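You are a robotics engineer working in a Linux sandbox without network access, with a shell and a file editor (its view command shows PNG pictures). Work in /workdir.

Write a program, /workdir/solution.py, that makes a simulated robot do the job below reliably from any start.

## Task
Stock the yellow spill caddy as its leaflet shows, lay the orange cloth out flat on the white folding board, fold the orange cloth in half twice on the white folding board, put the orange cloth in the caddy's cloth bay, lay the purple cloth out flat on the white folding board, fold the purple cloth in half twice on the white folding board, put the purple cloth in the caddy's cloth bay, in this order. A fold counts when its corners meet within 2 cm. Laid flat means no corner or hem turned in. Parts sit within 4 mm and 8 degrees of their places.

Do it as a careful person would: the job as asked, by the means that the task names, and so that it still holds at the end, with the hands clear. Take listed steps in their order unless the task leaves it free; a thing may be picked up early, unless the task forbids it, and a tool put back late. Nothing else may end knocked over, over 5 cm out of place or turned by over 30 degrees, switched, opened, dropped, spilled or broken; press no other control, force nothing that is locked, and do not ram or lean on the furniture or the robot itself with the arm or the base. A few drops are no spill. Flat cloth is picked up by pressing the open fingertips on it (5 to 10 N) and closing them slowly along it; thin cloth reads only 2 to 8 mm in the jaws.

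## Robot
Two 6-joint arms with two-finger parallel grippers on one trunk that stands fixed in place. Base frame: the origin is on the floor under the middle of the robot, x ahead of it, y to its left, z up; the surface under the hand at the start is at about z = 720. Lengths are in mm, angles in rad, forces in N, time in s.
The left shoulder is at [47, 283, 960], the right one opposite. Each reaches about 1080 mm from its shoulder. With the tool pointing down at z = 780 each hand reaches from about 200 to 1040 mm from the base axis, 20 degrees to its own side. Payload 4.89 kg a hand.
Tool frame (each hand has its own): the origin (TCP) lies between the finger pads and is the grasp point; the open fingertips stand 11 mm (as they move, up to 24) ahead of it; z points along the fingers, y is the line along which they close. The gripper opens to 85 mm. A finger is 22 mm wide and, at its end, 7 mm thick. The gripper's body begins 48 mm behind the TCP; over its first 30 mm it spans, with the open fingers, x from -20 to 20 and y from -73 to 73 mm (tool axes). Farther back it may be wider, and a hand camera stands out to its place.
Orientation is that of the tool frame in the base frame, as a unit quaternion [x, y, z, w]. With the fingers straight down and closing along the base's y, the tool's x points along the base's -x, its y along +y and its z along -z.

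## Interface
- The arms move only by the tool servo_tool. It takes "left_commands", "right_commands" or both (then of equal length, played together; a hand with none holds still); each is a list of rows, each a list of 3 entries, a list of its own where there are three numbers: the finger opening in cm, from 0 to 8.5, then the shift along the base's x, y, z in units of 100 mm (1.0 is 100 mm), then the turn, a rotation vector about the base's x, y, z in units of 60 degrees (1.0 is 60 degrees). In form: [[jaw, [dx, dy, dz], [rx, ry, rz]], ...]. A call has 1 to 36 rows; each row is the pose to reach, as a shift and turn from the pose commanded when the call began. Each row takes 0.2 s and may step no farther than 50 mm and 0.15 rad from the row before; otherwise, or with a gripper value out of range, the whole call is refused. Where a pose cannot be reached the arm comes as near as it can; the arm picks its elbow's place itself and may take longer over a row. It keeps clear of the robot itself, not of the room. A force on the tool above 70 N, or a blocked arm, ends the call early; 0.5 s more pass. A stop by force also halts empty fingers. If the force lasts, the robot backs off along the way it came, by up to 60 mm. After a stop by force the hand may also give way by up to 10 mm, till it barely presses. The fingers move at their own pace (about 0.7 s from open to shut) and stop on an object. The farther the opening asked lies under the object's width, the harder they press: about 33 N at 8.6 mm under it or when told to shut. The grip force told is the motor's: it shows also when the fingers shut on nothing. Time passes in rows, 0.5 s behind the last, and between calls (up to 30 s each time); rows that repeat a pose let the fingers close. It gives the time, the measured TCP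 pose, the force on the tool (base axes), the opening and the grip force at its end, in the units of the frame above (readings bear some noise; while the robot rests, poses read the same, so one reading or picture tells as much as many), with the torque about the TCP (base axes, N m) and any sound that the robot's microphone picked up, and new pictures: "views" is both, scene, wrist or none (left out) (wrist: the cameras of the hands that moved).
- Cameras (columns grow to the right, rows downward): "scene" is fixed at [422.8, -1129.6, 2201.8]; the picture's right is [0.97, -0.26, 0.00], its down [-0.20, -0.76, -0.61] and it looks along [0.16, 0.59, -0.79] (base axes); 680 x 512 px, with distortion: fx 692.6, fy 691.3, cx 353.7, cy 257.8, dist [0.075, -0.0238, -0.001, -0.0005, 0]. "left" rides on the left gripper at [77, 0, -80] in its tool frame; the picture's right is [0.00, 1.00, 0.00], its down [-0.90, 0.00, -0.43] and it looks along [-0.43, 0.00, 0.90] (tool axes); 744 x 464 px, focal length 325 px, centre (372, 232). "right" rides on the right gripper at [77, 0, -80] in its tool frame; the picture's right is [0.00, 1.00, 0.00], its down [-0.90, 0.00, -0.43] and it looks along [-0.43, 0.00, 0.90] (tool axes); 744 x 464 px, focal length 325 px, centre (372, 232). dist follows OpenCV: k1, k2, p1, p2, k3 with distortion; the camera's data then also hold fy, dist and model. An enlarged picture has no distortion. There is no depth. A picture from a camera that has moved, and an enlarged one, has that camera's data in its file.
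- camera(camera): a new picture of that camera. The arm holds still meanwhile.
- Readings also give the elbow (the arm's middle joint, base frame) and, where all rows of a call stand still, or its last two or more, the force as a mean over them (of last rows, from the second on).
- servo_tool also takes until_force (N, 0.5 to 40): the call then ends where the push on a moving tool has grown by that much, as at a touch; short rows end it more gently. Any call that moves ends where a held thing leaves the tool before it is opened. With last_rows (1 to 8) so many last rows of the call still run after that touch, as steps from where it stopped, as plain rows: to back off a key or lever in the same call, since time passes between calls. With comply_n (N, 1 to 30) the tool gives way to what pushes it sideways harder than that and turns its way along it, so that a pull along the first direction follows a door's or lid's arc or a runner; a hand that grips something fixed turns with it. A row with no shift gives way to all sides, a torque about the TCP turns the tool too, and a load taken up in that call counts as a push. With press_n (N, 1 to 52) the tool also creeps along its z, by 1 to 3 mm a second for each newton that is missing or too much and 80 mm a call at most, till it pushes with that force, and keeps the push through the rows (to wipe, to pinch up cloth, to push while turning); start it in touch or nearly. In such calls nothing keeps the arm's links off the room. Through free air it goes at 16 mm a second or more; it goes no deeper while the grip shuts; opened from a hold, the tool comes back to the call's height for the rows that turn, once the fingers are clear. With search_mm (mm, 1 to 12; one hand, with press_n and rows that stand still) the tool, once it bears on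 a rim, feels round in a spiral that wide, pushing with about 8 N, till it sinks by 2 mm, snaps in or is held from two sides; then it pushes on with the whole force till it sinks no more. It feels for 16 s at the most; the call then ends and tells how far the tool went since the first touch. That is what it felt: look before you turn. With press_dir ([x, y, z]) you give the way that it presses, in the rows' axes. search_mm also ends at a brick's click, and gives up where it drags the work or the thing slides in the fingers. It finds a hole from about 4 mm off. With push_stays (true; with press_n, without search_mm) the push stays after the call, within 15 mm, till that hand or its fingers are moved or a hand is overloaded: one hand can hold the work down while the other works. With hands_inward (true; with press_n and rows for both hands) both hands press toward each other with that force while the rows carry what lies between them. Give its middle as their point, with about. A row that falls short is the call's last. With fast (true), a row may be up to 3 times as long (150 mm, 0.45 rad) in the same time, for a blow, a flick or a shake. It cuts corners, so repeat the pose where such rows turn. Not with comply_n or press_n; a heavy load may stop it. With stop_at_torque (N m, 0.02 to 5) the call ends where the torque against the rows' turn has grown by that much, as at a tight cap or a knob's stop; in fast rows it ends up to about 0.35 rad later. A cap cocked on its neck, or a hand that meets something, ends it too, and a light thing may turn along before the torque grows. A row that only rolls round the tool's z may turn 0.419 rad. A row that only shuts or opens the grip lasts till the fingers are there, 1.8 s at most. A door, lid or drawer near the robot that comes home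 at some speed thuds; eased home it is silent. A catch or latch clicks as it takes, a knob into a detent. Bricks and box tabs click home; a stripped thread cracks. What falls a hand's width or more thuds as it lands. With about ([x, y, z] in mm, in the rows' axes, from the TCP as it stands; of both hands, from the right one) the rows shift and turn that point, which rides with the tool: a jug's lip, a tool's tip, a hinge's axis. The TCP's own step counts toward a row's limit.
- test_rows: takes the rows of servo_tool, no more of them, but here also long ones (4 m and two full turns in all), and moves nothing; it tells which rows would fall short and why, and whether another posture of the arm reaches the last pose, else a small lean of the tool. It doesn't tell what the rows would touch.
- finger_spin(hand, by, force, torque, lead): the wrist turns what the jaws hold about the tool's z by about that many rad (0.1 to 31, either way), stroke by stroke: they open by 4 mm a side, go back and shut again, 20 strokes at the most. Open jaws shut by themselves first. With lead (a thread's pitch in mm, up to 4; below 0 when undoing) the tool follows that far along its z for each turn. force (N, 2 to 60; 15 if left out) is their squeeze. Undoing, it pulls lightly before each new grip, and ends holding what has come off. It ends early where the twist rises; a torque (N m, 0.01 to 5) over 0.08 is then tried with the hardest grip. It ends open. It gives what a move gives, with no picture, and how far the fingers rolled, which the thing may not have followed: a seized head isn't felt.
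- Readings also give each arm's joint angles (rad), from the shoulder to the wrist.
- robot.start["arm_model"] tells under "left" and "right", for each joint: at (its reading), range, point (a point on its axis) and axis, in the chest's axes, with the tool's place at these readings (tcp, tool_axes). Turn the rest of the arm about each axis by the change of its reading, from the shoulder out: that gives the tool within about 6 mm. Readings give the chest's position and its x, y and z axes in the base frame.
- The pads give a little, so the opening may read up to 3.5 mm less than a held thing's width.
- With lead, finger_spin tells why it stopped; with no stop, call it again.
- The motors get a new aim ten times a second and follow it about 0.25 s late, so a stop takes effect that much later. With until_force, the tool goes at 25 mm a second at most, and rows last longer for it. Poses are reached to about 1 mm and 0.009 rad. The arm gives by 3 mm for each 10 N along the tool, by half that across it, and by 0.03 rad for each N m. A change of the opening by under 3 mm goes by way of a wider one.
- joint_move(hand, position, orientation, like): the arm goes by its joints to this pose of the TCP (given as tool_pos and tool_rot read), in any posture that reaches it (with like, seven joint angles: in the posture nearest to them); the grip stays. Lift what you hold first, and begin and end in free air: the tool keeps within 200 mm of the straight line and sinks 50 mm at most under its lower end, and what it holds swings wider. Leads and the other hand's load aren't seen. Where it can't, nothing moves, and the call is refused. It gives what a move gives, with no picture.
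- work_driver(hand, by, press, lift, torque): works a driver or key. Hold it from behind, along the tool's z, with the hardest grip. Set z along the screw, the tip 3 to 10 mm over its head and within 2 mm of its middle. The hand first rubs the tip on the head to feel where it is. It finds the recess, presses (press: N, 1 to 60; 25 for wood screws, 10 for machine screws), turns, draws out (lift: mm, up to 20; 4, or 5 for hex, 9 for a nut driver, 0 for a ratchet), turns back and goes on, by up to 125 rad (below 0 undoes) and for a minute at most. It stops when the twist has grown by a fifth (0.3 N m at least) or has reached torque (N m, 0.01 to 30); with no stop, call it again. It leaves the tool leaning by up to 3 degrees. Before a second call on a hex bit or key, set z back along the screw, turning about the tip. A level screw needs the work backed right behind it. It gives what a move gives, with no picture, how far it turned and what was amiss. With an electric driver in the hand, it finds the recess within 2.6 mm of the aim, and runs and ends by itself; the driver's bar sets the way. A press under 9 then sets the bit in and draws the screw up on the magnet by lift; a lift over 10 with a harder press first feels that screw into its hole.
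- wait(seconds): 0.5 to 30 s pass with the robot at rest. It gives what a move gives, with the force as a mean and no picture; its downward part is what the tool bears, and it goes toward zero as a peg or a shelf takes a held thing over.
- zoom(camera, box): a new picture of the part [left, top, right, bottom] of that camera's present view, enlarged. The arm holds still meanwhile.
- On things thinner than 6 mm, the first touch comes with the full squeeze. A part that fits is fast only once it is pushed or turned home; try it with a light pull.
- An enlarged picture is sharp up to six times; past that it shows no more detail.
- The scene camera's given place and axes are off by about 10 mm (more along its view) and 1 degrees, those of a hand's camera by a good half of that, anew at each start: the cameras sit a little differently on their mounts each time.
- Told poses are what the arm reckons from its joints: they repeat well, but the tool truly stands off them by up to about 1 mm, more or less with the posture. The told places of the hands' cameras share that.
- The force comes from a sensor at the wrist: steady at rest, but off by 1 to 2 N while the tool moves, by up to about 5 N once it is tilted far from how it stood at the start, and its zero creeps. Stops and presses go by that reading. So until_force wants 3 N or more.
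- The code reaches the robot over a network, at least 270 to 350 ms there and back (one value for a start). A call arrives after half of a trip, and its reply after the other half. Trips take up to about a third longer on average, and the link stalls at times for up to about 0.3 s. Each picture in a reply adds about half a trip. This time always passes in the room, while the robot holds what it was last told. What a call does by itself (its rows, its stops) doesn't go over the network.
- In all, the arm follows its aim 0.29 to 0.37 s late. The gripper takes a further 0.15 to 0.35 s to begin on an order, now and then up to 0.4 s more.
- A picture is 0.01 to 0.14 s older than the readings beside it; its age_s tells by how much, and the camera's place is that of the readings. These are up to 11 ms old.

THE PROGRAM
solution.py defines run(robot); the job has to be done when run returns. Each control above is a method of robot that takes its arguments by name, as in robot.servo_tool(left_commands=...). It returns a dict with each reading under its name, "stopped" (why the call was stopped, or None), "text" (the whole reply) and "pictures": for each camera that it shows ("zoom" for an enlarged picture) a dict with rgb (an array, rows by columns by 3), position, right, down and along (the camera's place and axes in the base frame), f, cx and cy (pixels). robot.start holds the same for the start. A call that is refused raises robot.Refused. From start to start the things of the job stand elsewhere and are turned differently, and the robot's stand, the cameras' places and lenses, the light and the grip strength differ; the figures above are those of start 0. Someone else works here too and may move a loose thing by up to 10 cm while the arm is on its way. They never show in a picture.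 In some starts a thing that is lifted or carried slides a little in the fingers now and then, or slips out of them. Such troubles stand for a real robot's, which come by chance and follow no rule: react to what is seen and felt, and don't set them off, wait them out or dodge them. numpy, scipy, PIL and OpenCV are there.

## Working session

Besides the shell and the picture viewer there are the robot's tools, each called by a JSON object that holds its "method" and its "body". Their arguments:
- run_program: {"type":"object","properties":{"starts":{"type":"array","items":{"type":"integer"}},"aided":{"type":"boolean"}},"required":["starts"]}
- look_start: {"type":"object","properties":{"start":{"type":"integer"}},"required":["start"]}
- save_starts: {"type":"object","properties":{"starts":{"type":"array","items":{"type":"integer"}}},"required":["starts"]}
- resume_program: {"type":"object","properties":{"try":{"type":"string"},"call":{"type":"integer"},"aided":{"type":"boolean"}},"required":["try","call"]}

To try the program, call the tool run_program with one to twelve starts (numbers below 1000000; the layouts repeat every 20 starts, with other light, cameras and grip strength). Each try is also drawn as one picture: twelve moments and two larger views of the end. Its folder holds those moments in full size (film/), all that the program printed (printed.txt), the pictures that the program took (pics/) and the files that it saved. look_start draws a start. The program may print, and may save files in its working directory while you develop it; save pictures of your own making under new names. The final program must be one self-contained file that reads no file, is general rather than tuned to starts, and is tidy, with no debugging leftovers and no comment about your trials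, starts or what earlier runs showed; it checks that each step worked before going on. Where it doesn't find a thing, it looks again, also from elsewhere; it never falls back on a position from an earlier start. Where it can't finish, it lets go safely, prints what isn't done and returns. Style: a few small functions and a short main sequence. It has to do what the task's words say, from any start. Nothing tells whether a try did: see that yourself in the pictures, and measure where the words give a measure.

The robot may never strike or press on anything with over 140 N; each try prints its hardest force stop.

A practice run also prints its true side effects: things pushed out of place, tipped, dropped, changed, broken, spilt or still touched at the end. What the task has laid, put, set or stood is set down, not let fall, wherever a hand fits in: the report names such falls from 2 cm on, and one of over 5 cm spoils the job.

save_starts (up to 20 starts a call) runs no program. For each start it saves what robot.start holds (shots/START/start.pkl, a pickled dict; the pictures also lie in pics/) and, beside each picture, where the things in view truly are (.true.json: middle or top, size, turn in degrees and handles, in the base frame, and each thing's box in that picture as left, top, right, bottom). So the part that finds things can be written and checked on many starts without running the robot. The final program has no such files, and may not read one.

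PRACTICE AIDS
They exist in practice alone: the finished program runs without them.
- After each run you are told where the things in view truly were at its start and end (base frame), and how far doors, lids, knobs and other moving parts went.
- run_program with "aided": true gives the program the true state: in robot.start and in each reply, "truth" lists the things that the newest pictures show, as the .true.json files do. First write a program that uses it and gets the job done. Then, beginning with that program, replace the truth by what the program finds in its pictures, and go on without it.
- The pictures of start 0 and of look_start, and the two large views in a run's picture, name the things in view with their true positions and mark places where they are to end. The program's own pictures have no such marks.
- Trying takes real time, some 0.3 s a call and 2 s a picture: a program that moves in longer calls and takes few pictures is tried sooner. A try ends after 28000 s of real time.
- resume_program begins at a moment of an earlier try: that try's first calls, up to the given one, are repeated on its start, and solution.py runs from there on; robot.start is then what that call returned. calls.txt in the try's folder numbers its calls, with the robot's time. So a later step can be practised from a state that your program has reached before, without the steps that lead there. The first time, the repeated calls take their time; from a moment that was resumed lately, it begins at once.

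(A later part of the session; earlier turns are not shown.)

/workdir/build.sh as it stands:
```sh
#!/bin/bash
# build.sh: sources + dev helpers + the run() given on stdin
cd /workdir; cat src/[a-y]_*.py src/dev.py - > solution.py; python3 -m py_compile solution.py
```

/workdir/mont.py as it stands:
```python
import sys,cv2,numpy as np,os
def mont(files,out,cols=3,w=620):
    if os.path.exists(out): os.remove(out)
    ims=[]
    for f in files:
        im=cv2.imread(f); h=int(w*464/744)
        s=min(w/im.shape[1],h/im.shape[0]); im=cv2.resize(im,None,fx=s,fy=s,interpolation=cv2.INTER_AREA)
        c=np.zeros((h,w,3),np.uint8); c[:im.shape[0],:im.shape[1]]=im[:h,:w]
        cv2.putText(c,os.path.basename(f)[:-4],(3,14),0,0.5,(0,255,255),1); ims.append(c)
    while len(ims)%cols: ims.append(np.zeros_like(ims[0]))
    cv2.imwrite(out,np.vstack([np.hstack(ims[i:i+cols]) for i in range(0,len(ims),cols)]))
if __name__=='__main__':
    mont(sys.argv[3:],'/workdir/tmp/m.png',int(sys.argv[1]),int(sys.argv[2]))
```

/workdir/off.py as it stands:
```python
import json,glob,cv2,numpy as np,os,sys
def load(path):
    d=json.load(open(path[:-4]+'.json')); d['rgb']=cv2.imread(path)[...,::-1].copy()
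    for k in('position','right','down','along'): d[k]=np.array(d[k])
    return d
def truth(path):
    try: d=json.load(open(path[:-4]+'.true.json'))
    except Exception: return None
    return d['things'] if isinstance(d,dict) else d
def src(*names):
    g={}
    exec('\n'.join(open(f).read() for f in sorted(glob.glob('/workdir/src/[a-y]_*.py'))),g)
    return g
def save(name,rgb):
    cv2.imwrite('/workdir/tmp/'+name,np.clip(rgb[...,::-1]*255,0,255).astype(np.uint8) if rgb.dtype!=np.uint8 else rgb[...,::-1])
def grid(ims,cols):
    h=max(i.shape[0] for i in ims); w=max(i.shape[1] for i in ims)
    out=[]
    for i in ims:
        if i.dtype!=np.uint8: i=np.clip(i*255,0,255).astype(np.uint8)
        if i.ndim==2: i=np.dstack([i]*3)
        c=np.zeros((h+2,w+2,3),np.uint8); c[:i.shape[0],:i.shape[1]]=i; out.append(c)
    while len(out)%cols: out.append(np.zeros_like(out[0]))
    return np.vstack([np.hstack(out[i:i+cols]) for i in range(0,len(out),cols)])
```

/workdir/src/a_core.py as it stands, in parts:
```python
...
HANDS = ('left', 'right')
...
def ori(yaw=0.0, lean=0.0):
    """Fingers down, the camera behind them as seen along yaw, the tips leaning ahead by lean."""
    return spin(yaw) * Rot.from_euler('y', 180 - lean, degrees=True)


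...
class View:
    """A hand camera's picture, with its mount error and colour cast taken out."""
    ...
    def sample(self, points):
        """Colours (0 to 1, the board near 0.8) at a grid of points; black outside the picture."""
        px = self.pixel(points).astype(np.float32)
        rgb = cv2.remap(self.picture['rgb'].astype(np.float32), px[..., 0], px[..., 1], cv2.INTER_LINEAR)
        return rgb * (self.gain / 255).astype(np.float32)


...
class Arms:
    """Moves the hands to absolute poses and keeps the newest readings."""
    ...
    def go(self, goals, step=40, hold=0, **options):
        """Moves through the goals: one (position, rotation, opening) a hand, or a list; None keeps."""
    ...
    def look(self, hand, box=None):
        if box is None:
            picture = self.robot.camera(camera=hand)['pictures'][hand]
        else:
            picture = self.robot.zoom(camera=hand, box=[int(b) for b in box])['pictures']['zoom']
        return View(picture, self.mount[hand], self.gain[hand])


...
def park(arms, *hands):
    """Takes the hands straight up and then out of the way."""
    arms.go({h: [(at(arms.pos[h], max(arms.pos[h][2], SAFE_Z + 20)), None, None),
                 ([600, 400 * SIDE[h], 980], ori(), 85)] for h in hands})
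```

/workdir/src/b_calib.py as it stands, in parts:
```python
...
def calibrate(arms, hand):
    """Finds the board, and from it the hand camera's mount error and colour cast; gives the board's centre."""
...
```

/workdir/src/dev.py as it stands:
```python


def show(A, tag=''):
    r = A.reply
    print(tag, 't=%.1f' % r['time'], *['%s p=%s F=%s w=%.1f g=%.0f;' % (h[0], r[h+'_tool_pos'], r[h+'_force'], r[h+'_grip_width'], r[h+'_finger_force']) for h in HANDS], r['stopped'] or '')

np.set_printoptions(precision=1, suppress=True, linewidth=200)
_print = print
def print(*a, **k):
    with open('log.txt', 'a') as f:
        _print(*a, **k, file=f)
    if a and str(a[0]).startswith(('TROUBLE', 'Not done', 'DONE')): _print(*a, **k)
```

{"method": "run_program", "body": {"starts": [1,5,6,8,9,10,11,12,13,14], "aided": true}}

```text
start 1: the program ran to its end; ended at 197 s after 116 calls; force stops 0; side effects: none; picture: runs/038_start1/film.png
truly, at the start (base frame, mm): spill caddy middle [842.0, -416.0, 735.0], turned -93.0 degrees; granule shaker middle [929.0, -235.0, 772.0], turned -104.0 degrees; degreaser bottle middle [765.0, -204.0, 767.0], turned -98.0 degrees; glove tube middle [621.0, -204.0, 762.0], turned -89.0 degrees; waste bag tube middle [819.0, -241.0, 762.0], turned -72.0 degrees; test strip tube middle [871.0, -215.0, 755.0], turned -110.0 degrees; bag tie tube middle [671.0, -207.0, 757.0], turned -89.0 degrees; orange cloth middle [704.0, 321.0, 736.0], its own corners [[745.0, 402.0, 721.0], [621.0, 398.0, 721.0], [648.0, 230.0, 724.0], [787.0, 245.0, 747.0]], 34% lying open; white folding board top [785.0, 30.0, 723.0], turned -90.0 degrees; caddy's cloth bay top [844.0, -385.0, 724.0], turned -93.0 degrees; purple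 cloth middle [919.0, 318.0, 733.0], its own corners [[958.0, 425.0, 732.0], [866.0, 414.0, 721.0], [864.0, 229.0, 721.0], [1009.0, 255.0, 721.0]], 34% lying open
truly, at the end (base frame, mm): spill caddy middle [842.0, -416.0, 735.0], turned -93.0 degrees; granule shaker middle [968.0, -510.0, 776.0], turned -93.0 degrees; degreaser bottle middle [901.0, -507.0, 771.0], turned -93.0 degrees; glove tube middle [842.0, -504.0, 766.0], turned -94.0 degrees; waste bag tube middle [787.0, -501.0, 766.0], turned -95.0 degrees; test strip tube middle [740.0, -499.0, 759.0], turned -92.0 degrees; bag tie tube middle [697.0, -497.0, 761.0], turned -95.0 degrees; orange cloth middle [704.0, 321.0, 736.0], its own corners [[745.0, 402.0, 721.0], [621.0, 398.0, 721.0], [648.0, 230.0, 724.0], [787.0, 245.0, 747.0]], 34% lying open; caddy's cloth bay top [844.0, -385.0, 724.0], turned -93.0 degrees; purple cloth middle [919.0, 318.0, 733.0], its own corners [[958.0, 425.0, 732.0], [866.0, 414.0, 721.0], [864.0, 229.0, 721.0], [1009.0, 255.0, 721.0]], 34% lying open

start 5: the program ran to its end; ended at 199 s after 116 calls; force stops 0; side effects: none; picture: runs/038_start5/film.png
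truly, at the start (base frame, mm): spill caddy middle [812.0, -410.0, 735.0], turned -91.0 degrees; granule shaker middle [924.0, -221.0, 772.0], turned -94.0 degrees; degreaser bottle middle [754.0, -234.0, 767.0], turned -101.0 degrees; glove tube middle [640.0, -244.0, 762.0], turned -89.0 degrees; waste bag tube middle [833.0, -256.0, 762.0], turned -100.0 degrees; test strip tube middle [811.0, -185.0, 755.0], turned -77.0 degrees; bag tie tube middle [703.0, -243.0, 757.0], turned -96.0 degrees; orange cloth middle [704.0, 321.0, 736.0], its own corners [[745.0, 402.0, 721.0], [621.0, 398.0, 721.0], [648.0, 230.0, 724.0], [787.0, 245.0, 747.0]], 34% lying open; white folding board top [785.0, 30.0, 723.0], turned -90.0 degrees; caddy's cloth bay top [813.0, -379.0, 724.0], turned -91.0 degrees; purple cloth middle [919.0, 318.0, 733.0], its own corners [[958.0, 425.0, 732.0], [866.0, 414.0, 721.0], [864.0, 229.0, 721.0], [1009.0, 255.0, 721.0]], 34% lying open
truly, at the end (base frame, mm): spill caddy middle [812.0, -410.0, 735.0], turned -91.0 degrees; granule shaker middle [943.0, -500.0, 776.0], turned -92.0 degrees; degreaser bottle middle [874.0, -500.0, 771.0], turned -91.0 degrees; glove tube middle [814.0, -499.0, 766.0], turned -91.0 degrees; waste bag tube middle [762.0, -498.0, 766.0], turned -90.0 degrees; test strip tube middle [713.0, -497.0, 759.0], turned -92.0 degrees; bag tie tube middle [670.0, -496.0, 761.0], turned -91.0 degrees; orange cloth middle [704.0, 321.0, 736.0], its own corners [[745.0, 402.0, 721.0], [621.0, 398.0, 721.0], [648.0, 230.0, 724.0], [787.0, 245.0, 747.0]], 34% lying open; white folding board top [785.0, 30.0, 723.0], turned -90.0 degrees; caddy's cloth bay top [813.0, -379.0, 724.0], turned -91.0 degrees; purple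 cloth middle [919.0, 318.0, 733.0], its own corners [[958.0, 425.0, 732.0], [866.0, 414.0, 721.0], [864.0, 229.0, 721.0], [1009.0, 255.0, 721.0]], 34% lying open

start 6: the program ran to its end; ended at 201 s after 116 calls; force stops 0; side effects: none; picture: runs/038_start6/film.png
truly, at the start (base frame, mm): spill caddy middle [855.0, -402.0, 735.0], turned -98.0 degrees; granule shaker middle [958.0, -213.0, 772.0], turned -74.0 degrees; degreaser bottle middle [762.0, -207.0, 767.0], turned -107.0 degrees; glove tube middle [650.0, -187.0, 762.0], turned -90.0 degrees; waste bag tube middle [876.0, -213.0, 762.0], turned -100.0 degrees; test strip tube middle [829.0, -184.0, 755.0], turned -91.0 degrees; bag tie tube middle [695.0, -186.0, 757.0], turned -88.0 degrees; orange cloth middle [704.0, 321.0, 736.0], its own corners [[745.0, 402.0, 721.0], [621.0, 398.0, 721.0], [648.0, 230.0, 724.0], [787.0, 245.0, 747.0]], 34% lying open; white folding board top [785.0, 30.0, 723.0], turned -90.0 degrees; caddy's cloth bay top [859.0, -371.0, 724.0], turned -98.0 degrees; purple cloth middle [919.0, 318.0, 733.0], its own corners [[958.0, 425.0, 732.0], [866.0, 414.0, 721.0], [864.0, 229.0, 721.0], [1009.0, 255.0, 721.0]], 34% lying open
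truly, at the end (base frame, mm): spill caddy middle [855.0, -402.0, 735.0], turned -98.0 degrees; granule shaker middle [972.0, -508.0, 776.0], turned -100.0 degrees; degreaser bottle middle [905.0, -498.0, 771.0], turned -98.0 degrees; glove tube middle [845.0, -489.0, 766.0], turned -101.0 degrees; waste bag tube middle [793.0, -481.0, 766.0], turned -99.0 degrees; test strip tube middle [746.0, -474.0, 759.0], turned -99.0 degrees; bag tie tube middle [703.0, -469.0, 761.0], turned -100.0 degrees; orange cloth middle [704.0, 321.0, 736.0], its own corners [[745.0, 402.0, 721.0], [621.0, 398.0, 721.0], [648.0, 230.0, 724.0], [787.0, 245.0, 747.0]], 34% lying open; white folding board top [785.0, 30.0, 723.0], turned -90.0 degrees; caddy's cloth bay top [859.0, -371.0, 724.0], turned -98.0 degrees; purple cloth middle [919.0, 318.0, 733.0], its own corners [[958.0, 425.0, 732.0], [866.0, 414.0, 721.0], [864.0, 229.0, 721.0], [1009.0, 255.0, 721.0]], 34% lying open

start 8: the program ran to its end; ended at 200 s after 116 calls; force stops 0; side effects: none; picture: runs/038_start8/film.png
truly, at the start (base frame, mm): spill caddy middle [853.0, -386.0, 735.0], turned -93.0 degrees; granule shaker middle [954.0, -205.0, 772.0], turned -81.0 degrees; degreaser bottle middle [766.0, -205.0, 767.0], turned -100.0 degrees; glove tube middle [623.0, -229.0, 762.0], turned -89.0 degrees; waste bag tube middle [878.0, -184.0, 762.0], turned -85.0 degrees; test strip tube middle [815.0, -217.0, 755.0], turned -87.0 degrees; bag tie tube middle [675.0, -219.0, 757.0], turned -90.0 degrees; orange cloth middle [704.0, 321.0, 736.0], its own corners [[745.0, 402.0, 721.0], [621.0, 398.0, 721.0], [648.0, 230.0, 724.0], [787.0, 245.0, 747.0]], 34% lying open; white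 folding board top [785.0, 30.0, 723.0], turned -90.0 degrees; caddy's cloth bay top [854.0, -355.0, 724.0], turned -93.0 degrees; purple cloth middle [919.0, 318.0, 733.0], its own corners [[958.0, 425.0, 732.0], [866.0, 414.0, 721.0], [864.0, 229.0, 721.0], [1009.0, 255.0, 721.0]], 34% lying open
truly, at the end (base frame, mm): spill caddy middle [853.0, -386.0, 735.0], turned -93.0 degrees; granule shaker middle [979.0, -482.0, 776.0], turned -94.0 degrees; degreaser bottle middle [911.0, -478.0, 771.0], turned -93.0 degrees; glove tube middle [852.0, -474.0, 766.0], turned -94.0 degrees; waste bag tube middle [797.0, -471.0, 766.0], turned -94.0 degrees; test strip tube middle [750.0, -468.0, 759.0], turned -92.0 degrees; bag tie tube middle [707.0, -465.0, 761.0], turned -93.0 degrees; orange cloth middle [704.0, 321.0, 736.0], its own corners [[745.0, 402.0, 721.0], [621.0, 398.0, 721.0], [648.0, 230.0, 724.0], [787.0, 245.0, 747.0]], 34% lying open; white folding board top [785.0, 30.0, 723.0], turned -90.0 degrees; caddy's cloth bay top [854.0, -355.0, 724.0], turned -93.0 degrees; purple cloth middle [919.0, 318.0, 733.0], its own corners [[958.0, 425.0, 732.0], [866.0, 414.0, 721.0], [864.0, 229.0, 721.0], [1009.0, 255.0, 721.0]], 34% lying open

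start 9: the program ran to its end; ended at 205 s after 121 calls; force stops 0; side effects: none; picture: runs/038_start9/film.png
truly, at the start (base frame, mm): spill caddy middle [809.0, -415.0, 735.0], turned -98.0 degrees; granule shaker middle [948.0, -226.0, 772.0], turned -99.0 degrees; degreaser bottle middle [760.0, -209.0, 767.0], turned -101.0 degrees; glove tube middle [648.0, -213.0, 762.0], turned -81.0 degrees; waste bag tube middle [872.0, -222.0, 762.0], turned -100.0 degrees; test strip tube middle [828.0, -188.0, 755.0], turned -86.0 degrees; bag tie tube middle [698.0, -224.0, 757.0], turned -79.0 degrees; orange cloth middle [704.0, 321.0, 736.0], its own corners [[745.0, 402.0, 721.0], [621.0, 398.0, 721.0], [648.0, 230.0, 724.0], [787.0, 245.0, 747.0]], 34% lying open; white folding board top [785.0, 30.0, 723.0], turned -90.0 degrees; caddy's cloth bay top [814.0, -384.0, 724.0], turned -98.0 degrees; purple cloth middle [919.0, 318.0, 733.0], its own corners [[958.0, 425.0, 732.0], [866.0, 414.0, 721.0], [864.0, 229.0, 721.0], [1009.0, 255.0, 721.0]], 34% lying open
truly, at the end (base frame, mm): spill caddy middle [809.0, -415.0, 735.0], turned -98.0 degrees; granule shaker middle [907.0, -441.0, 776.0], turned -107.0 degrees; degreaser bottle middle [858.0, -511.0, 771.0], turned -98.0 degrees; glove tube middle [800.0, -503.0, 766.0], turned -99.0 degrees; waste bag tube middle [747.0, -494.0, 766.0], turned -98.0 degrees; test strip tube middle [700.0, -488.0, 759.0], turned -98.0 degrees; bag tie tube middle [657.0, -481.0, 761.0], turned -100.0 degrees; orange cloth middle [704.0, 321.0, 736.0], its own corners [[745.0, 402.0, 721.0], [621.0, 398.0, 721.0], [648.0, 230.0, 724.0], [787.0, 245.0, 747.0]], 34% lying open; white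 folding board top [785.0, 30.0, 723.0], turned -90.0 degrees; caddy's cloth bay top [814.0, -384.0, 724.0], turned -98.0 degrees; purple cloth middle [919.0, 318.0, 733.0], its own corners [[958.0, 425.0, 732.0], [866.0, 414.0, 721.0], [864.0, 229.0, 721.0], [1009.0, 255.0, 721.0]], 34% lying open
TROUBLE granule shaker a move was stopped (stopped in row 11 (right hand): the held thing left the tool; the commanded pose is now the measured one) [ 903.5 -459.7  861.8] 48.6
TROUBLE [{'name': 'granule shaker', 'centre': [907.0, -441.0, 776.0], 'size': [47.0, 47.0, 105.0], 'yaw': -107.0, 'tilt': 0, 'foot_top_z': [724.0, 829.0]}]

start 10: the program ran to its end; ended at 207 s after 123 calls; force stops 0; side effects: none; picture: runs/038_start10/film.png
truly, at the start (base frame, mm): spill caddy middle [861.0, -396.0, 735.0], turned -87.0 degrees; granule shaker middle [977.0, -211.0, 772.0], turned -96.0 degrees; degreaser bottle middle [745.0, -197.0, 767.0], turned -67.0 degrees; glove tube middle [629.0, -261.0, 762.0], turned -107.0 degrees; waste bag tube middle [864.0, -202.0, 762.0], turned -95.0 degrees; test strip tube middle [803.0, -193.0, 755.0], turned -88.0 degrees; bag tie tube middle [691.0, -214.0, 757.0], turned -85.0 degrees; orange cloth middle [704.0, 321.0, 736.0], its own corners [[745.0, 402.0, 721.0], [621.0, 398.0, 721.0], [648.0, 230.0, 724.0], [787.0, 245.0, 747.0]], 34% lying open; white folding board top [785.0, 30.0, 723.0], turned -90.0 degrees; caddy's cloth bay top [860.0, -365.0, 724.0], turned -87.0 degrees; purple cloth middle [919.0, 318.0, 733.0], its own corners [[958.0, 425.0, 732.0], [866.0, 414.0, 721.0], [864.0, 229.0, 721.0], [1009.0, 255.0, 721.0]], 34% lying open
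truly, at the end (base frame, mm): spill caddy middle [861.0, -396.0, 735.0], turned -87.0 degrees; granule shaker middle [998.0, -478.0, 776.0], turned -88.0 degrees; degreaser bottle middle [834.0, -411.0, 743.0], turned -100.0 degrees; glove tube middle [871.0, -483.0, 766.0], turned -88.0 degrees; waste bag tube middle [816.0, -487.0, 766.0], turned -88.0 degrees; test strip tube middle [769.0, -489.0, 759.0], turned -87.0 degrees; bag tie tube middle [726.0, -492.0, 761.0], turned -89.0 degrees; orange cloth middle [704.0, 321.0, 736.0], its own corners [[745.0, 402.0, 721.0], [621.0, 398.0, 721.0], [648.0, 230.0, 724.0], [787.0, 245.0, 747.0]], 34% lying open; white folding board top [785.0, 30.0, 723.0], turned -90.0 degrees; caddy's cloth bay top [860.0, -365.0, 724.0], turned -87.0 degrees; purple cloth middle [919.0, 318.0, 733.0], its own corners [[958.0, 425.0, 732.0], [866.0, 414.0, 721.0], [864.0, 229.0, 721.0], [1009.0, 255.0, 721.0]], 34% lying open
TROUBLE degreaser bottle a move was stopped (stopped in row 1 (right hand): the held thing left the tool; the commanded pose is now the measured one) [ 896.  -422.5  852.5] 77.0
TROUBLE [{'name': 'degreaser bottle', 'centre': [834.0, -411.0, 743.0], 'size': [38.0, 38.0, 95.0], 'yaw': -100.0, 'tilt': 90, 'foot_top_z': [719.0, 767.0]}]

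start 11: the program ran to its end; ended at 212 s after 121 calls; force stops 0; side effects: none; picture: runs/038_start11/film.png
truly, at the start (base frame, mm): spill caddy middle [808.0, -377.0, 735.0], turned -94.0 degrees; granule shaker middle [938.0, -198.0, 772.0], turned -96.0 degrees; degreaser bottle middle [764.0, -209.0, 767.0], turned -94.0 degrees; glove tube middle [631.0, -205.0, 762.0], turned -85.0 degrees; waste bag tube middle [873.0, -182.0, 762.0], turned -87.0 degrees; test strip tube middle [824.0, -199.0, 755.0], turned -82.0 degrees; bag tie tube middle [713.0, -188.0, 757.0], turned -107.0 degrees; orange cloth middle [704.0, 321.0, 736.0], its own corners [[745.0, 402.0, 721.0], [621.0, 398.0, 721.0], [648.0, 230.0, 724.0], [787.0, 245.0, 747.0]], 34% lying open; white folding board top [785.0, 30.0, 723.0], turned -90.0 degrees; caddy's cloth bay top [810.0, -346.0, 724.0], turned -94.0 degrees; purple cloth middle [919.0, 318.0, 733.0], its own corners [[958.0, 425.0, 732.0], [866.0, 414.0, 721.0], [864.0, 229.0, 721.0], [1009.0, 255.0, 721.0]], 34% lying open
truly, at the end (base frame, mm): spill caddy middle [808.0, -377.0, 735.0], turned -94.0 degrees; granule shaker middle [934.0, -473.0, 776.0], turned -94.0 degrees; degreaser bottle middle [764.0, -207.0, 767.0], turned -95.0 degrees; glove tube middle [807.0, -465.0, 766.0], turned -94.0 degrees; waste bag tube middle [753.0, -461.0, 766.0], turned -94.0 degrees; test strip tube middle [705.0, -459.0, 759.0], turned -94.0 degrees; bag tie tube middle [662.0, -456.0, 761.0], turned -92.0 degrees; orange cloth middle [704.0, 321.0, 736.0], its own corners [[745.0, 402.0, 721.0], [621.0, 398.0, 721.0], [648.0, 230.0, 724.0], [787.0, 245.0, 747.0]], 34% lying open; white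 folding board top [785.0, 30.0, 723.0], turned -90.0 degrees; caddy's cloth bay top [810.0, -346.0, 724.0], turned -94.0 degrees; purple cloth middle [919.0, 318.0, 733.0], its own corners [[958.0, 425.0, 732.0], [866.0, 414.0, 721.0], [864.0, 229.0, 721.0], [1009.0, 255.0, 721.0]], 34% lying open
TROUBLE degreaser bottle a move was stopped (stopped in row 7 (right hand): the held thing left the tool; the commanded pose is now the measured one) [ 793.4 -286.9  852.2] 76.4
TROUBLE [{'name': 'degreaser bottle', 'centre': [764.0, -207.0, 767.0], 'size': [38.0, 38.0, 95.0], 'yaw': -95.0, 'tilt': 0, 'foot_top_z': [720.0, 815.0]}]

start 12: the program ran to its end; ended at 216 s after 130 calls; force stops 0; side effects: none; picture: runs/038_start12/film.png
truly, at the start (base frame, mm): spill caddy middle [830.0, -419.0, 735.0], turned -97.0 degrees; granule shaker middle [927.0, -228.0, 772.0], turned -107.0 degrees; degreaser bottle middle [766.0, -196.0, 767.0], turned -77.0 degrees; glove tube middle [634.0, -189.0, 762.0], turned -87.0 degrees; waste bag tube middle [859.0, -180.0, 762.0], turned -92.0 degrees; test strip tube middle [770.0, -251.0, 755.0], turned -87.0 degrees; bag tie tube middle [664.0, -239.0, 757.0], turned -99.0 degrees; orange cloth middle [704.0, 321.0, 736.0], its own corners [[745.0, 402.0, 721.0], [621.0, 398.0, 721.0], [648.0, 230.0, 724.0], [787.0, 245.0, 747.0]], 34% lying open; white folding board top [785.0, 30.0, 723.0], turned -90.0 degrees; caddy's cloth bay top [834.0, -388.0, 724.0], turned -97.0 degrees; purple cloth middle [919.0, 318.0, 733.0], its own corners [[958.0, 425.0, 732.0], [866.0, 414.0, 721.0], [864.0, 229.0, 721.0], [1009.0, 255.0, 721.0]], 34% lying open
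truly, at the end (base frame, mm): spill caddy middle [830.0, -419.0, 735.0], turned -97.0 degrees; granule shaker middle [950.0, -521.0, 776.0], turned -97.0 degrees; degreaser bottle middle [884.0, -513.0, 771.0], turned -98.0 degrees; glove tube middle [824.0, -506.0, 766.0], turned -97.0 degrees; waste bag tube middle [770.0, -499.0, 766.0], turned -97.0 degrees; test strip tube middle [810.0, -250.0, 731.0], turned 158.0 degrees; bag tie tube middle [727.0, -166.0, 728.0], turned 75.0 degrees; orange cloth middle [704.0, 321.0, 736.0], its own corners [[745.0, 402.0, 721.0], [621.0, 398.0, 721.0], [648.0, 230.0, 724.0], [787.0, 245.0, 747.0]], 34% lying open; white folding board top [785.0, 30.0, 723.0], turned -90.0 degrees; caddy's cloth bay top [834.0, -388.0, 724.0], turned -97.0 degrees; purple cloth middle [919.0, 318.0, 733.0], its own corners [[958.0, 425.0, 732.0], [866.0, 414.0, 721.0], [864.0, 229.0, 721.0], [1009.0, 255.0, 721.0]], 34% lying open; spill kit leaflet middle [1133.0, -55.0, 853.0], turned -92.0 degrees
TROUBLE test strip tube the test strip tube was not gripped [ 750.  -271.4  781.7] 155.8
TROUBLE test strip tube the test strip tube is no longer there [ 778.6 -216.2  884.4] 165.2
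TROUBLE test strip tube the test strip tube is no longer there [ 778.4 -215.1  884. ] 172.9
TROUBLE bag tie tube the bag tie tube is no longer there [ 738.5 -138.9  859.8] 183.7
TROUBLE bag tie tube the bag tie tube is no longer there [ 738.1 -138.8  859.8] 195.8
TROUBLE bag tie tube the bag tie tube was not gripped [ 727.3 -156.8  786.7] 212.5

start 13: the program ran to its end; ended at 217 s after 122 calls; force stops 0; side effects: none; picture: runs/038_start13/film.png
truly, at the start (base frame, mm): spill caddy middle [792.0, -415.0, 735.0], turned -92.0 degrees; granule shaker middle [985.0, -201.0, 772.0], turned -112.0 degrees; degreaser bottle middle [751.0, -218.0, 767.0], turned -102.0 degrees; glove tube middle [663.0, -254.0, 762.0], turned -84.0 degrees; waste bag tube middle [867.0, -249.0, 762.0], turned -86.0 degrees; test strip tube middle [878.0, -188.0, 755.0], turned -101.0 degrees; bag tie tube middle [644.0, -201.0, 757.0], turned -65.0 degrees; orange cloth middle [704.0, 321.0, 736.0], its own corners [[745.0, 402.0, 721.0], [621.0, 398.0, 721.0], [648.0, 230.0, 724.0], [787.0, 245.0, 747.0]], 34% lying open; white folding board top [785.0, 30.0, 723.0], turned -90.0 degrees; caddy's cloth bay top [793.0, -384.0, 724.0], turned -92.0 degrees; purple cloth middle [919.0, 318.0, 733.0], its own corners [[958.0, 425.0, 732.0], [866.0, 414.0, 721.0], [864.0, 229.0, 721.0], [1009.0, 255.0, 721.0]], 34% lying open
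truly, at the end (base frame, mm): spill caddy middle [792.0, -415.0, 735.0], turned -92.0 degrees; granule shaker middle [919.0, -507.0, 776.0], turned -91.0 degrees; degreaser bottle middle [852.0, -506.0, 771.0], turned -92.0 degrees; glove tube middle [793.0, -503.0, 766.0], turned -92.0 degrees; waste bag tube middle [739.0, -501.0, 766.0], turned -92.0 degrees; test strip tube middle [691.0, -499.0, 759.0], turned -90.0 degrees; bag tie tube middle [648.0, -498.0, 761.0], turned -93.0 degrees; orange cloth middle [704.0, 321.0, 736.0], its own corners [[745.0, 402.0, 721.0], [621.0, 398.0, 721.0], [648.0, 230.0, 724.0], [787.0, 245.0, 747.0]], 34% lying open; white folding board top [785.0, 30.0, 723.0], turned -90.0 degrees; caddy's cloth bay top [793.0, -384.0, 724.0], turned -92.0 degrees; purple cloth middle [919.0, 318.0, 733.0], its own corners [[958.0, 425.0, 732.0], [866.0, 414.0, 721.0], [864.0, 229.0, 721.0], [1009.0, 255.0, 721.0]], 34% lying open
TROUBLE waste bag tube a tube or its hole is out of reach [866.  -17.4 875.4] 124.9

start 14: the program ran to its end; ended at 198 s after 116 calls; force stops 0; side effects: none; picture: runs/038_start14/film.png
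truly, at the start (base frame, mm): spill caddy middle [785.0, -417.0, 735.0], turned -97.0 degrees; granule shaker middle [946.0, -228.0, 772.0], turned -105.0 degrees; degreaser bottle middle [768.0, -189.0, 767.0], turned -91.0 degrees; glove tube middle [638.0, -205.0, 762.0], turned -84.0 degrees; waste bag tube middle [878.0, -240.0, 762.0], turned -107.0 degrees; test strip tube middle [819.0, -196.0, 755.0], turned -111.0 degrees; bag tie tube middle [697.0, -197.0, 757.0], turned -84.0 degrees; orange cloth middle [704.0, 321.0, 736.0], its own corners [[745.0, 402.0, 721.0], [621.0, 398.0, 721.0], [648.0, 230.0, 724.0], [787.0, 245.0, 747.0]], 34% lying open; white folding board top [785.0, 30.0, 723.0], turned -90.0 degrees; caddy's cloth bay top [789.0, -387.0, 724.0], turned -97.0 degrees; purple cloth middle [919.0, 318.0, 733.0], its own corners [[958.0, 425.0, 732.0], [866.0, 414.0, 721.0], [864.0, 229.0, 721.0], [1009.0, 255.0, 721.0]], 34% lying open
truly, at the end (base frame, mm): spill caddy middle [785.0, -417.0, 735.0], turned -97.0 degrees; granule shaker middle [904.0, -520.0, 776.0], turned -95.0 degrees; degreaser bottle middle [837.0, -512.0, 771.0], turned -99.0 degrees; glove tube middle [778.0, -504.0, 766.0], turned -98.0 degrees; waste bag tube middle [725.0, -498.0, 766.0], turned -96.0 degrees; test strip tube middle [678.0, -492.0, 759.0], turned -97.0 degrees; bag tie tube middle [633.0, -487.0, 761.0], turned -99.0 degrees; orange cloth middle [704.0, 321.0, 736.0], its own corners [[745.0, 402.0, 721.0], [621.0, 398.0, 721.0], [648.0, 230.0, 724.0], [787.0, 245.0, 747.0]], 34% lying open; white folding board top [785.0, 30.0, 723.0], turned -90.0 degrees; caddy's cloth bay top [789.0, -387.0, 724.0], turned -97.0 degrees; purple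 cloth middle [919.0, 318.0, 733.0], its own corners [[958.0, 425.0, 732.0], [866.0, 414.0, 721.0], [864.0, 229.0, 721.0], [1009.0, 255.0, 721.0]], 34% lying open
```

```bash
cd /workdir; for d in runs/038*; do echo $d; grep -h "HELD over" $d/log.txt | awk '{printf "%s | ", $0}' | sed 's/HELD over//g; s/  */ /g; s/expect/e/g'; echo; grep -h "search" $d/log.txt | cut -c1-30; done
```

```text
runs/038_start1
 [ 0.9 -0.7 -44.5] e -44.5 tilt 0 | [ -0.7 0.3 -38.9] e -39.5 tilt 0 | [ 0.6 -0.1 -34.3] e -34.5 tilt 0 | [ 0.3 0.5 -35.1] e -34.5 tilt 1 | [ 1.2 -0.2 -26.4] e -27.0 tilt 1 | [ -0.2 0.1 -29.8] e -29.5 tilt 1 | 
runs/038_start10
 [ 1.9 -0.2 -45.2] e -44.5 tilt 1 | [ 0. -0.3 -34.4] e -34.5 tilt 0 | [ 0.3 0.2 -33.6] e -34.5 tilt 1 | [ 0.9 -0.2 -26.4] e -27.0 tilt 0 | [ 0.7 0.2 -29.7] e -29.5 tilt 0 | 
runs/038_start11
 [ -0.5 -0.1 -43.6] e -44.5 tilt 0 | [ -0.6 -0.2 -34.8] e -34.5 tilt 0 | [ -0.1 -0.4 -35. ] e -34.5 tilt 1 | [ -0.9 -0.5 -27.2] e -27.0 tilt 0 | [ -1.1 0. -29.7] e -29.5 tilt 1 | 
runs/038_start12
 [ 0. 0.3 -44.1] e -44.5 tilt 0 | [ 1. 0.3 -38.8] e -39.5 tilt 1 | [ -0.3 -0.3 -34.6] e -34.5 tilt 0 | [ 0.1 -0.1 -35. ] e -34.5 tilt 0 | 
runs/038_start13
 [ -1.3 1.6 -44.1] e -44.5 tilt 0 | [ -0.5 0.3 -39.8] e -39.5 tilt 0 | [ -0.5 0.2 -35.5] e -34.5 tilt 0 | [ -1.3 1.5 -34.4] e -34.5 tilt 1 | [ -0.5 0.6 -27.7] e -27.0 tilt 0 | [ -0.9 0.9 -29.9] e -29.5 tilt 0 | 
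runs/038_start14
 [ 0.1 0.1 -44.5] e -44.5 tilt 0 | [ 0.7 0.8 -39.2] e -39.5 tilt 1 | [ 0.1 0.5 -34.4] e -34.5 tilt 0 | [ -0.3 0.1 -35. ] e -34.5 tilt 0 | [ 1. 0.1 -27. ] e -27.0 tilt 0 | [ -0.8 0.5 -29.2] e -29.5 tilt 1 | 
runs/038_start5
 [ 0.7 -0.5 -44.6] e -44.5 tilt 0 | [ 0.3 -0.1 -39.8] e -39.5 tilt 0 | [ -0.1 0.5 -35.3] e -34.5 tilt 0 | [ 0.3 0. -35. ] e -34.5 tilt 0 | [ 1.6 0.2 -26.6] e -27.0 tilt 1 | [ 0.9 -0.3 -29.5] e -29.5 tilt 0 | 
runs/038_start6
 [ 0.3 0. -43.8] e -44.5 tilt 0 | [ -0.5 -0.8 -40.4] e -39.5 tilt 1 | [ 0. -0.2 -35.9] e -34.5 tilt 1 | [ 0.1 -0.5 -36.5] e -34.5 tilt 0 | [ 1.2 -0.5 -26.8] e -27.0 tilt 0 | [ 0.6 0.3 -30.7] e -29.5 tilt 0 | 
runs/038_start8
 [ 1.2 -0.6 -45.4] e -44.5 tilt 0 | [ 0.4 0.4 -38.8] e -39.5 tilt 0 | [ 1.2 -0.2 -33.6] e -34.5 tilt 0 | [ 0.7 0.1 -33.9] e -34.5 tilt 0 | [ 0.9 0. -27. ] e -27.0 tilt 0 | [ 0.3 -0.5 -28.9] e -29.5 tilt 1 | 
runs/038_start9
 [ -0.2 0.4 -39.7] e -39.5 tilt 0 | [ -0.5 0.8 -35. ] e -34.5 tilt 0 | [ 0.6 0.1 -34.7] e -34.5 tilt 0 | [ 0.7 0.1 -26.9] e -27.0 tilt 0 | [ -0.1 0.5 -29.5] e -29.5 tilt 0 | 
```

```bash
cd /workdir; grep -A9 "overview test" runs/038_start12/log.txt | sed 's/l p=.*; r//' | cut -c1-130 | head -14; grep -A3 "overview waste" runs/038_start13/log.txt | cut -c1-100; ls runs/038_start12/pics/*_right.png | sed 's/.*pics.//' | tr '\n' ' '; python3 - <<'E'
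import json,glob
for f in sorted(glob.glob('/workdir/runs/038_start12/pics/*_right.json'))[34:48]:
    print(f[-14:], json.load(open(f))['position'])
E
```

```text
   overview test strip tube [ 768.2 -262.2] [0.8 0.3 0.2]
   label -245 -0.74 [ 754.3 -259.2]
   close [ 750.3 -271.6] 0.63 lean 0
   gripped t=155.8  p=[750.0, -271.4, 781.7] F=[-0.1, 0.3, -0.3] w=0.0 g=29; 
TROUBLE test strip tube the test strip tube was not gripped [ 750.  -271.4  781.7] 155.8
   overview test strip tube [ 797.5 -248. ] [0.5 0.2 0.2]
TROUBLE test strip tube the test strip tube is no longer there [ 778.6 -216.2  884.4] 165.2
   overview test strip tube [ 797.3 -248.3] [0.4 0.3 0.2]
TROUBLE test strip tube the test strip tube is no longer there [ 778.4 -215.1  884. ] 172.9
   overview bag tie tube [ 763.3 -162. ] [0.6 0.7 0.5]
   label -185 -0.86 [ 738.3 -139.5]
TROUBLE bag tie tube the bag tie tube is no longer there [ 738.5 -138.9  859.8] 183.7
   overview bag tie tube [ 763.3 -161.9] [0.6 0.7 0.5]
   label -182 -0.86 [ 737.5 -138.5]
   overview waste bag tube [1017.1  -51.5] [0.3 0.4 0.4]
   label -120 0.06 [998.8 -28.5]
TROUBLE waste bag tube a tube or its hole is out of reach [866.  -17.4 875.4] 124.9
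   overview waste bag tube [ 866.6 -249.6] [0.9 0.4 0.4]
   label -86 1.4 [ 867.2 -250.3]
   close [ 867.3 -249.5] 0.97 lean 0
   gripped t=142.6 l p=[600.0, 400.1, 980.2] F=[0.6, 0.2, 0.3] w=85.2 g=0; r p=[867.9, -249.2, 797.2
000_right.png 004_right.png 006_right.png 009_right.png 011_right.png 014_right.png 018_right.png 020_right.png 023_right.png 026_right.png 029_right.png 032_right.png 034_right.png 039_right.png 042_right.png 044_right.png 047_right.png 050_right.png 053_right.png 055_right.png 060_right.png 063_right.png 065_right.png 068_right.png 071_right.png 074_right.png 076_right.png 081_right.png 084_right.png 086_right.png 089_right.png 092_right.png 095_right.png 097_right.png 102_right.png 104_right.png 107_right.png 109_right.png 112_right.png 116_right.png 119_right.png 120_right.png 123_right.png 125_right.png 126_right.png 130_right.png 132_right.png 134_right.png 135_right.png 139_right.png 141_right.png 143_right.png 144_right.png 148_right.png 150_right.png 152_right.png 156_right.png 102_right.json [691.9, -491.4, 964.9]
104_right.json [800.4, -114.2, 1062.4]
107_right.json [703.8, -151.8, 949.7]
109_right.json [682.7, -232.6, 940.2]
112_right.json [677.4, -245.1, 861.6]
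116_right.json [800.5, -113.6, 1061.7]
119_right.json [733.6, -138.8, 950.3]
120_right.json [733.6, -138.8, 950.3]
123_right.json [799.5, -113.9, 1061.2]
125_right.json [732.9, -137.5, 949.8]
126_right.json [732.9, -137.5, 949.8]
130_right.json [799.9, -113.5, 1061.5]
132_right.json [699.9, -52.3, 955.7]
134_right.json [666.1, -112.6, 940.0]
```

```bash
cd /workdir; python3 mont.py 3 520 runs/038_start12/pics/{063,065,084,086,104}_right.png $(ls runs/038_start13/pics/*_right.png | sed -n 29p)
```

```text
(no output)
```

View /workdir/tmp/m.png

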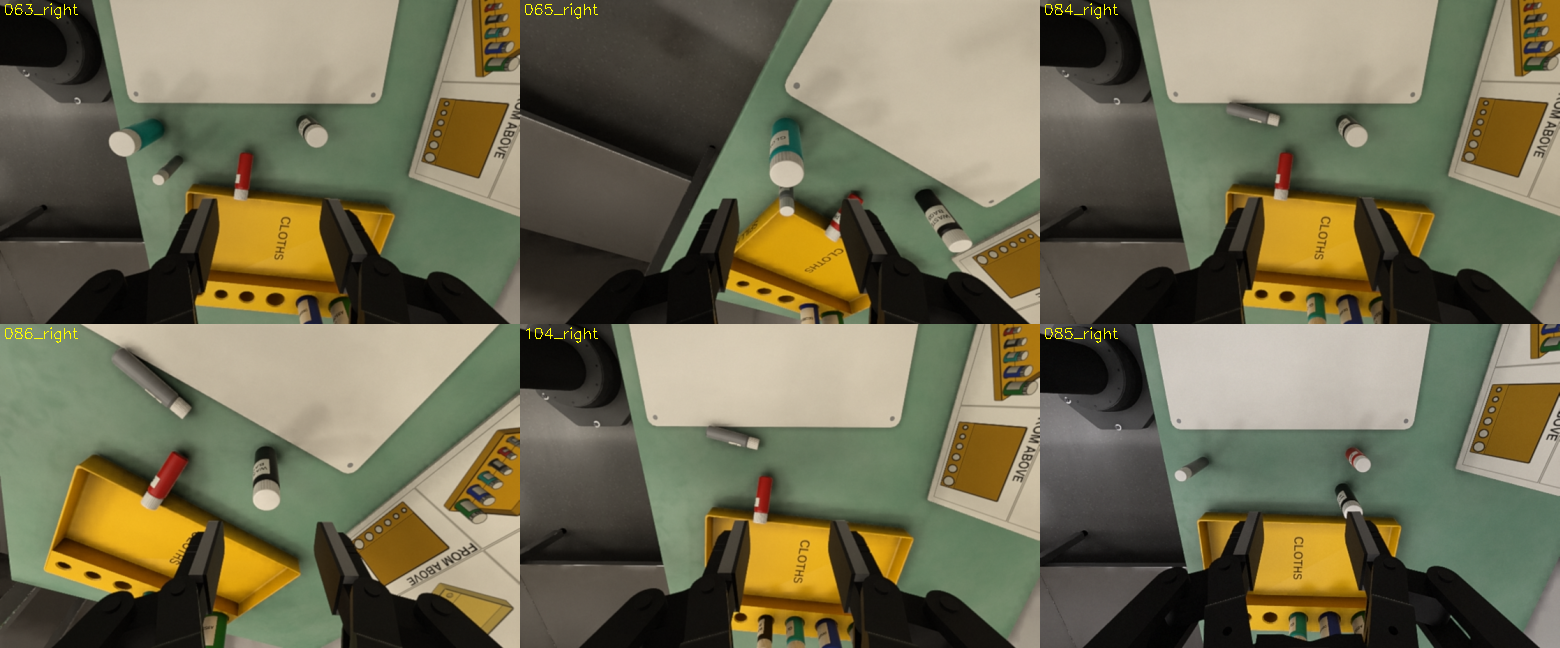

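```bash
cd /workdir; ./build.sh <<'EOF'
def run(robot):
    arms=Arms(robot)
    park(arms,*HANDS)
    print(calibrate(arms,'left'))
    np.save('mount.npy',arms.mount['left'])
    arms.go({'left':([680,260,960],ori(-90,65),85)})
    for yaw,jaw in ((0,40),(90,40),(90,85),(90,0)):
        arms.go({'right':([680,-60,880],ori(yaw),jaw)},hold=3)
        arms.look('left'); print(arms.pos['right'])
EOF
```

```text
(no output)
```

{"method": "run_program", "body": {"starts": [0]}}

```text
start 0: the program ran to its end; ended at 42 s after 21 calls; force stops 0; side effects: none; picture: runs/039_start0/film.png
truly, at the start (base frame, mm): spill caddy middle [798.0, -406.0, 735.0], turned -102.0 degrees; granule shaker middle [936.0, -196.0, 772.0], turned -97.0 degrees; degreaser bottle middle [741.0, -199.0, 767.0], turned -84.0 degrees; glove tube middle [620.0, -204.0, 762.0], turned -105.0 degrees; waste bag tube middle [879.0, -211.0, 762.0], turned -90.0 degrees; test strip tube middle [834.0, -180.0, 755.0], turned -93.0 degrees; bag tie tube middle [692.0, -209.0, 757.0], turned -108.0 degrees; orange cloth middle [704.0, 321.0, 736.0], its own corners [[745.0, 402.0, 721.0], [621.0, 398.0, 721.0], [648.0, 230.0, 724.0], [787.0, 245.0, 747.0]], 34% lying open; white folding board top [785.0, 30.0, 723.0], turned -90.0 degrees; caddy's cloth bay top [805.0, -376.0, 724.0], turned -102.0 degrees; purple cloth middle [919.0, 318.0, 733.0], its own corners [[958.0, 425.0, 732.0], [866.0, 414.0, 721.0], [864.0, 229.0, 721.0], [1009.0, 255.0, 721.0]], 34% lying open
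truly, at the end (base frame, mm): spill caddy middle [798.0, -406.0, 735.0], turned -102.0 degrees; granule shaker middle [936.0, -196.0, 772.0], turned -97.0 degrees; degreaser bottle middle [741.0, -199.0, 767.0], turned -84.0 degrees; glove tube middle [620.0, -204.0, 762.0], turned -105.0 degrees; waste bag tube middle [879.0, -211.0, 762.0], turned -90.0 degrees; test strip tube middle [834.0, -180.0, 755.0], turned -93.0 degrees; bag tie tube middle [692.0, -209.0, 757.0], turned -108.0 degrees; orange cloth middle [704.0, 321.0, 736.0], its own corners [[745.0, 402.0, 721.0], [621.0, 398.0, 721.0], [648.0, 230.0, 724.0], [787.0, 245.0, 747.0]], 34% lying open; white folding board top [785.0, 30.0, 723.0], turned -90.0 degrees; caddy's cloth bay top [805.0, -376.0, 724.0], turned -102.0 degrees; purple cloth middle [919.0, 318.0, 733.0], its own corners [[958.0, 425.0, 732.0], [866.0, 414.0, 721.0], [864.0, 229.0, 721.0], [1009.0, 255.0, 721.0]], 34% lying open; spill kit leaflet middle [1116.0, -14.0, 853.0], turned -81.0 degrees
```

```bash
cd /workdir; cat > tmp/t5.py <<'EOF'
import sys; sys.path.insert(0,'/workdir')
from off import *
globals().update(src())
d=sorted(glob.glob('/workdir/runs/039*'))[0]; m=np.load(d+'/mount.npy')
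ims=[]
for f in sorted(glob.glob(d+'/pics/*_left.png'))[-4:]:
    v=View(load(f),m); x,z=np.meshgrid(np.arange(-130,130,.6),np.arange(230,-40,-.6))
    im=np.clip(v.sample(np.dstack([680+x,np.full_like(x,-60),880+z])),0,1)**0.6
    for k in range(-120,130,20): im[:,int((k+130)/.6)]=im[:,int((k+130)/.6)]*.6+([.4,0,0] if k else [0,.4,0])
    for k in range(-20,230,20): im[int((230-k)/.6)]=im[int((230-k)/.6)]*.6+([.4,0,0] if k else [0,.4,0])
    ims.append(im)
save('m.png',grid(ims,4))
EOF
rm -f tmp/m.png; python3 tmp/t5.py
```

```text
(no output)
```

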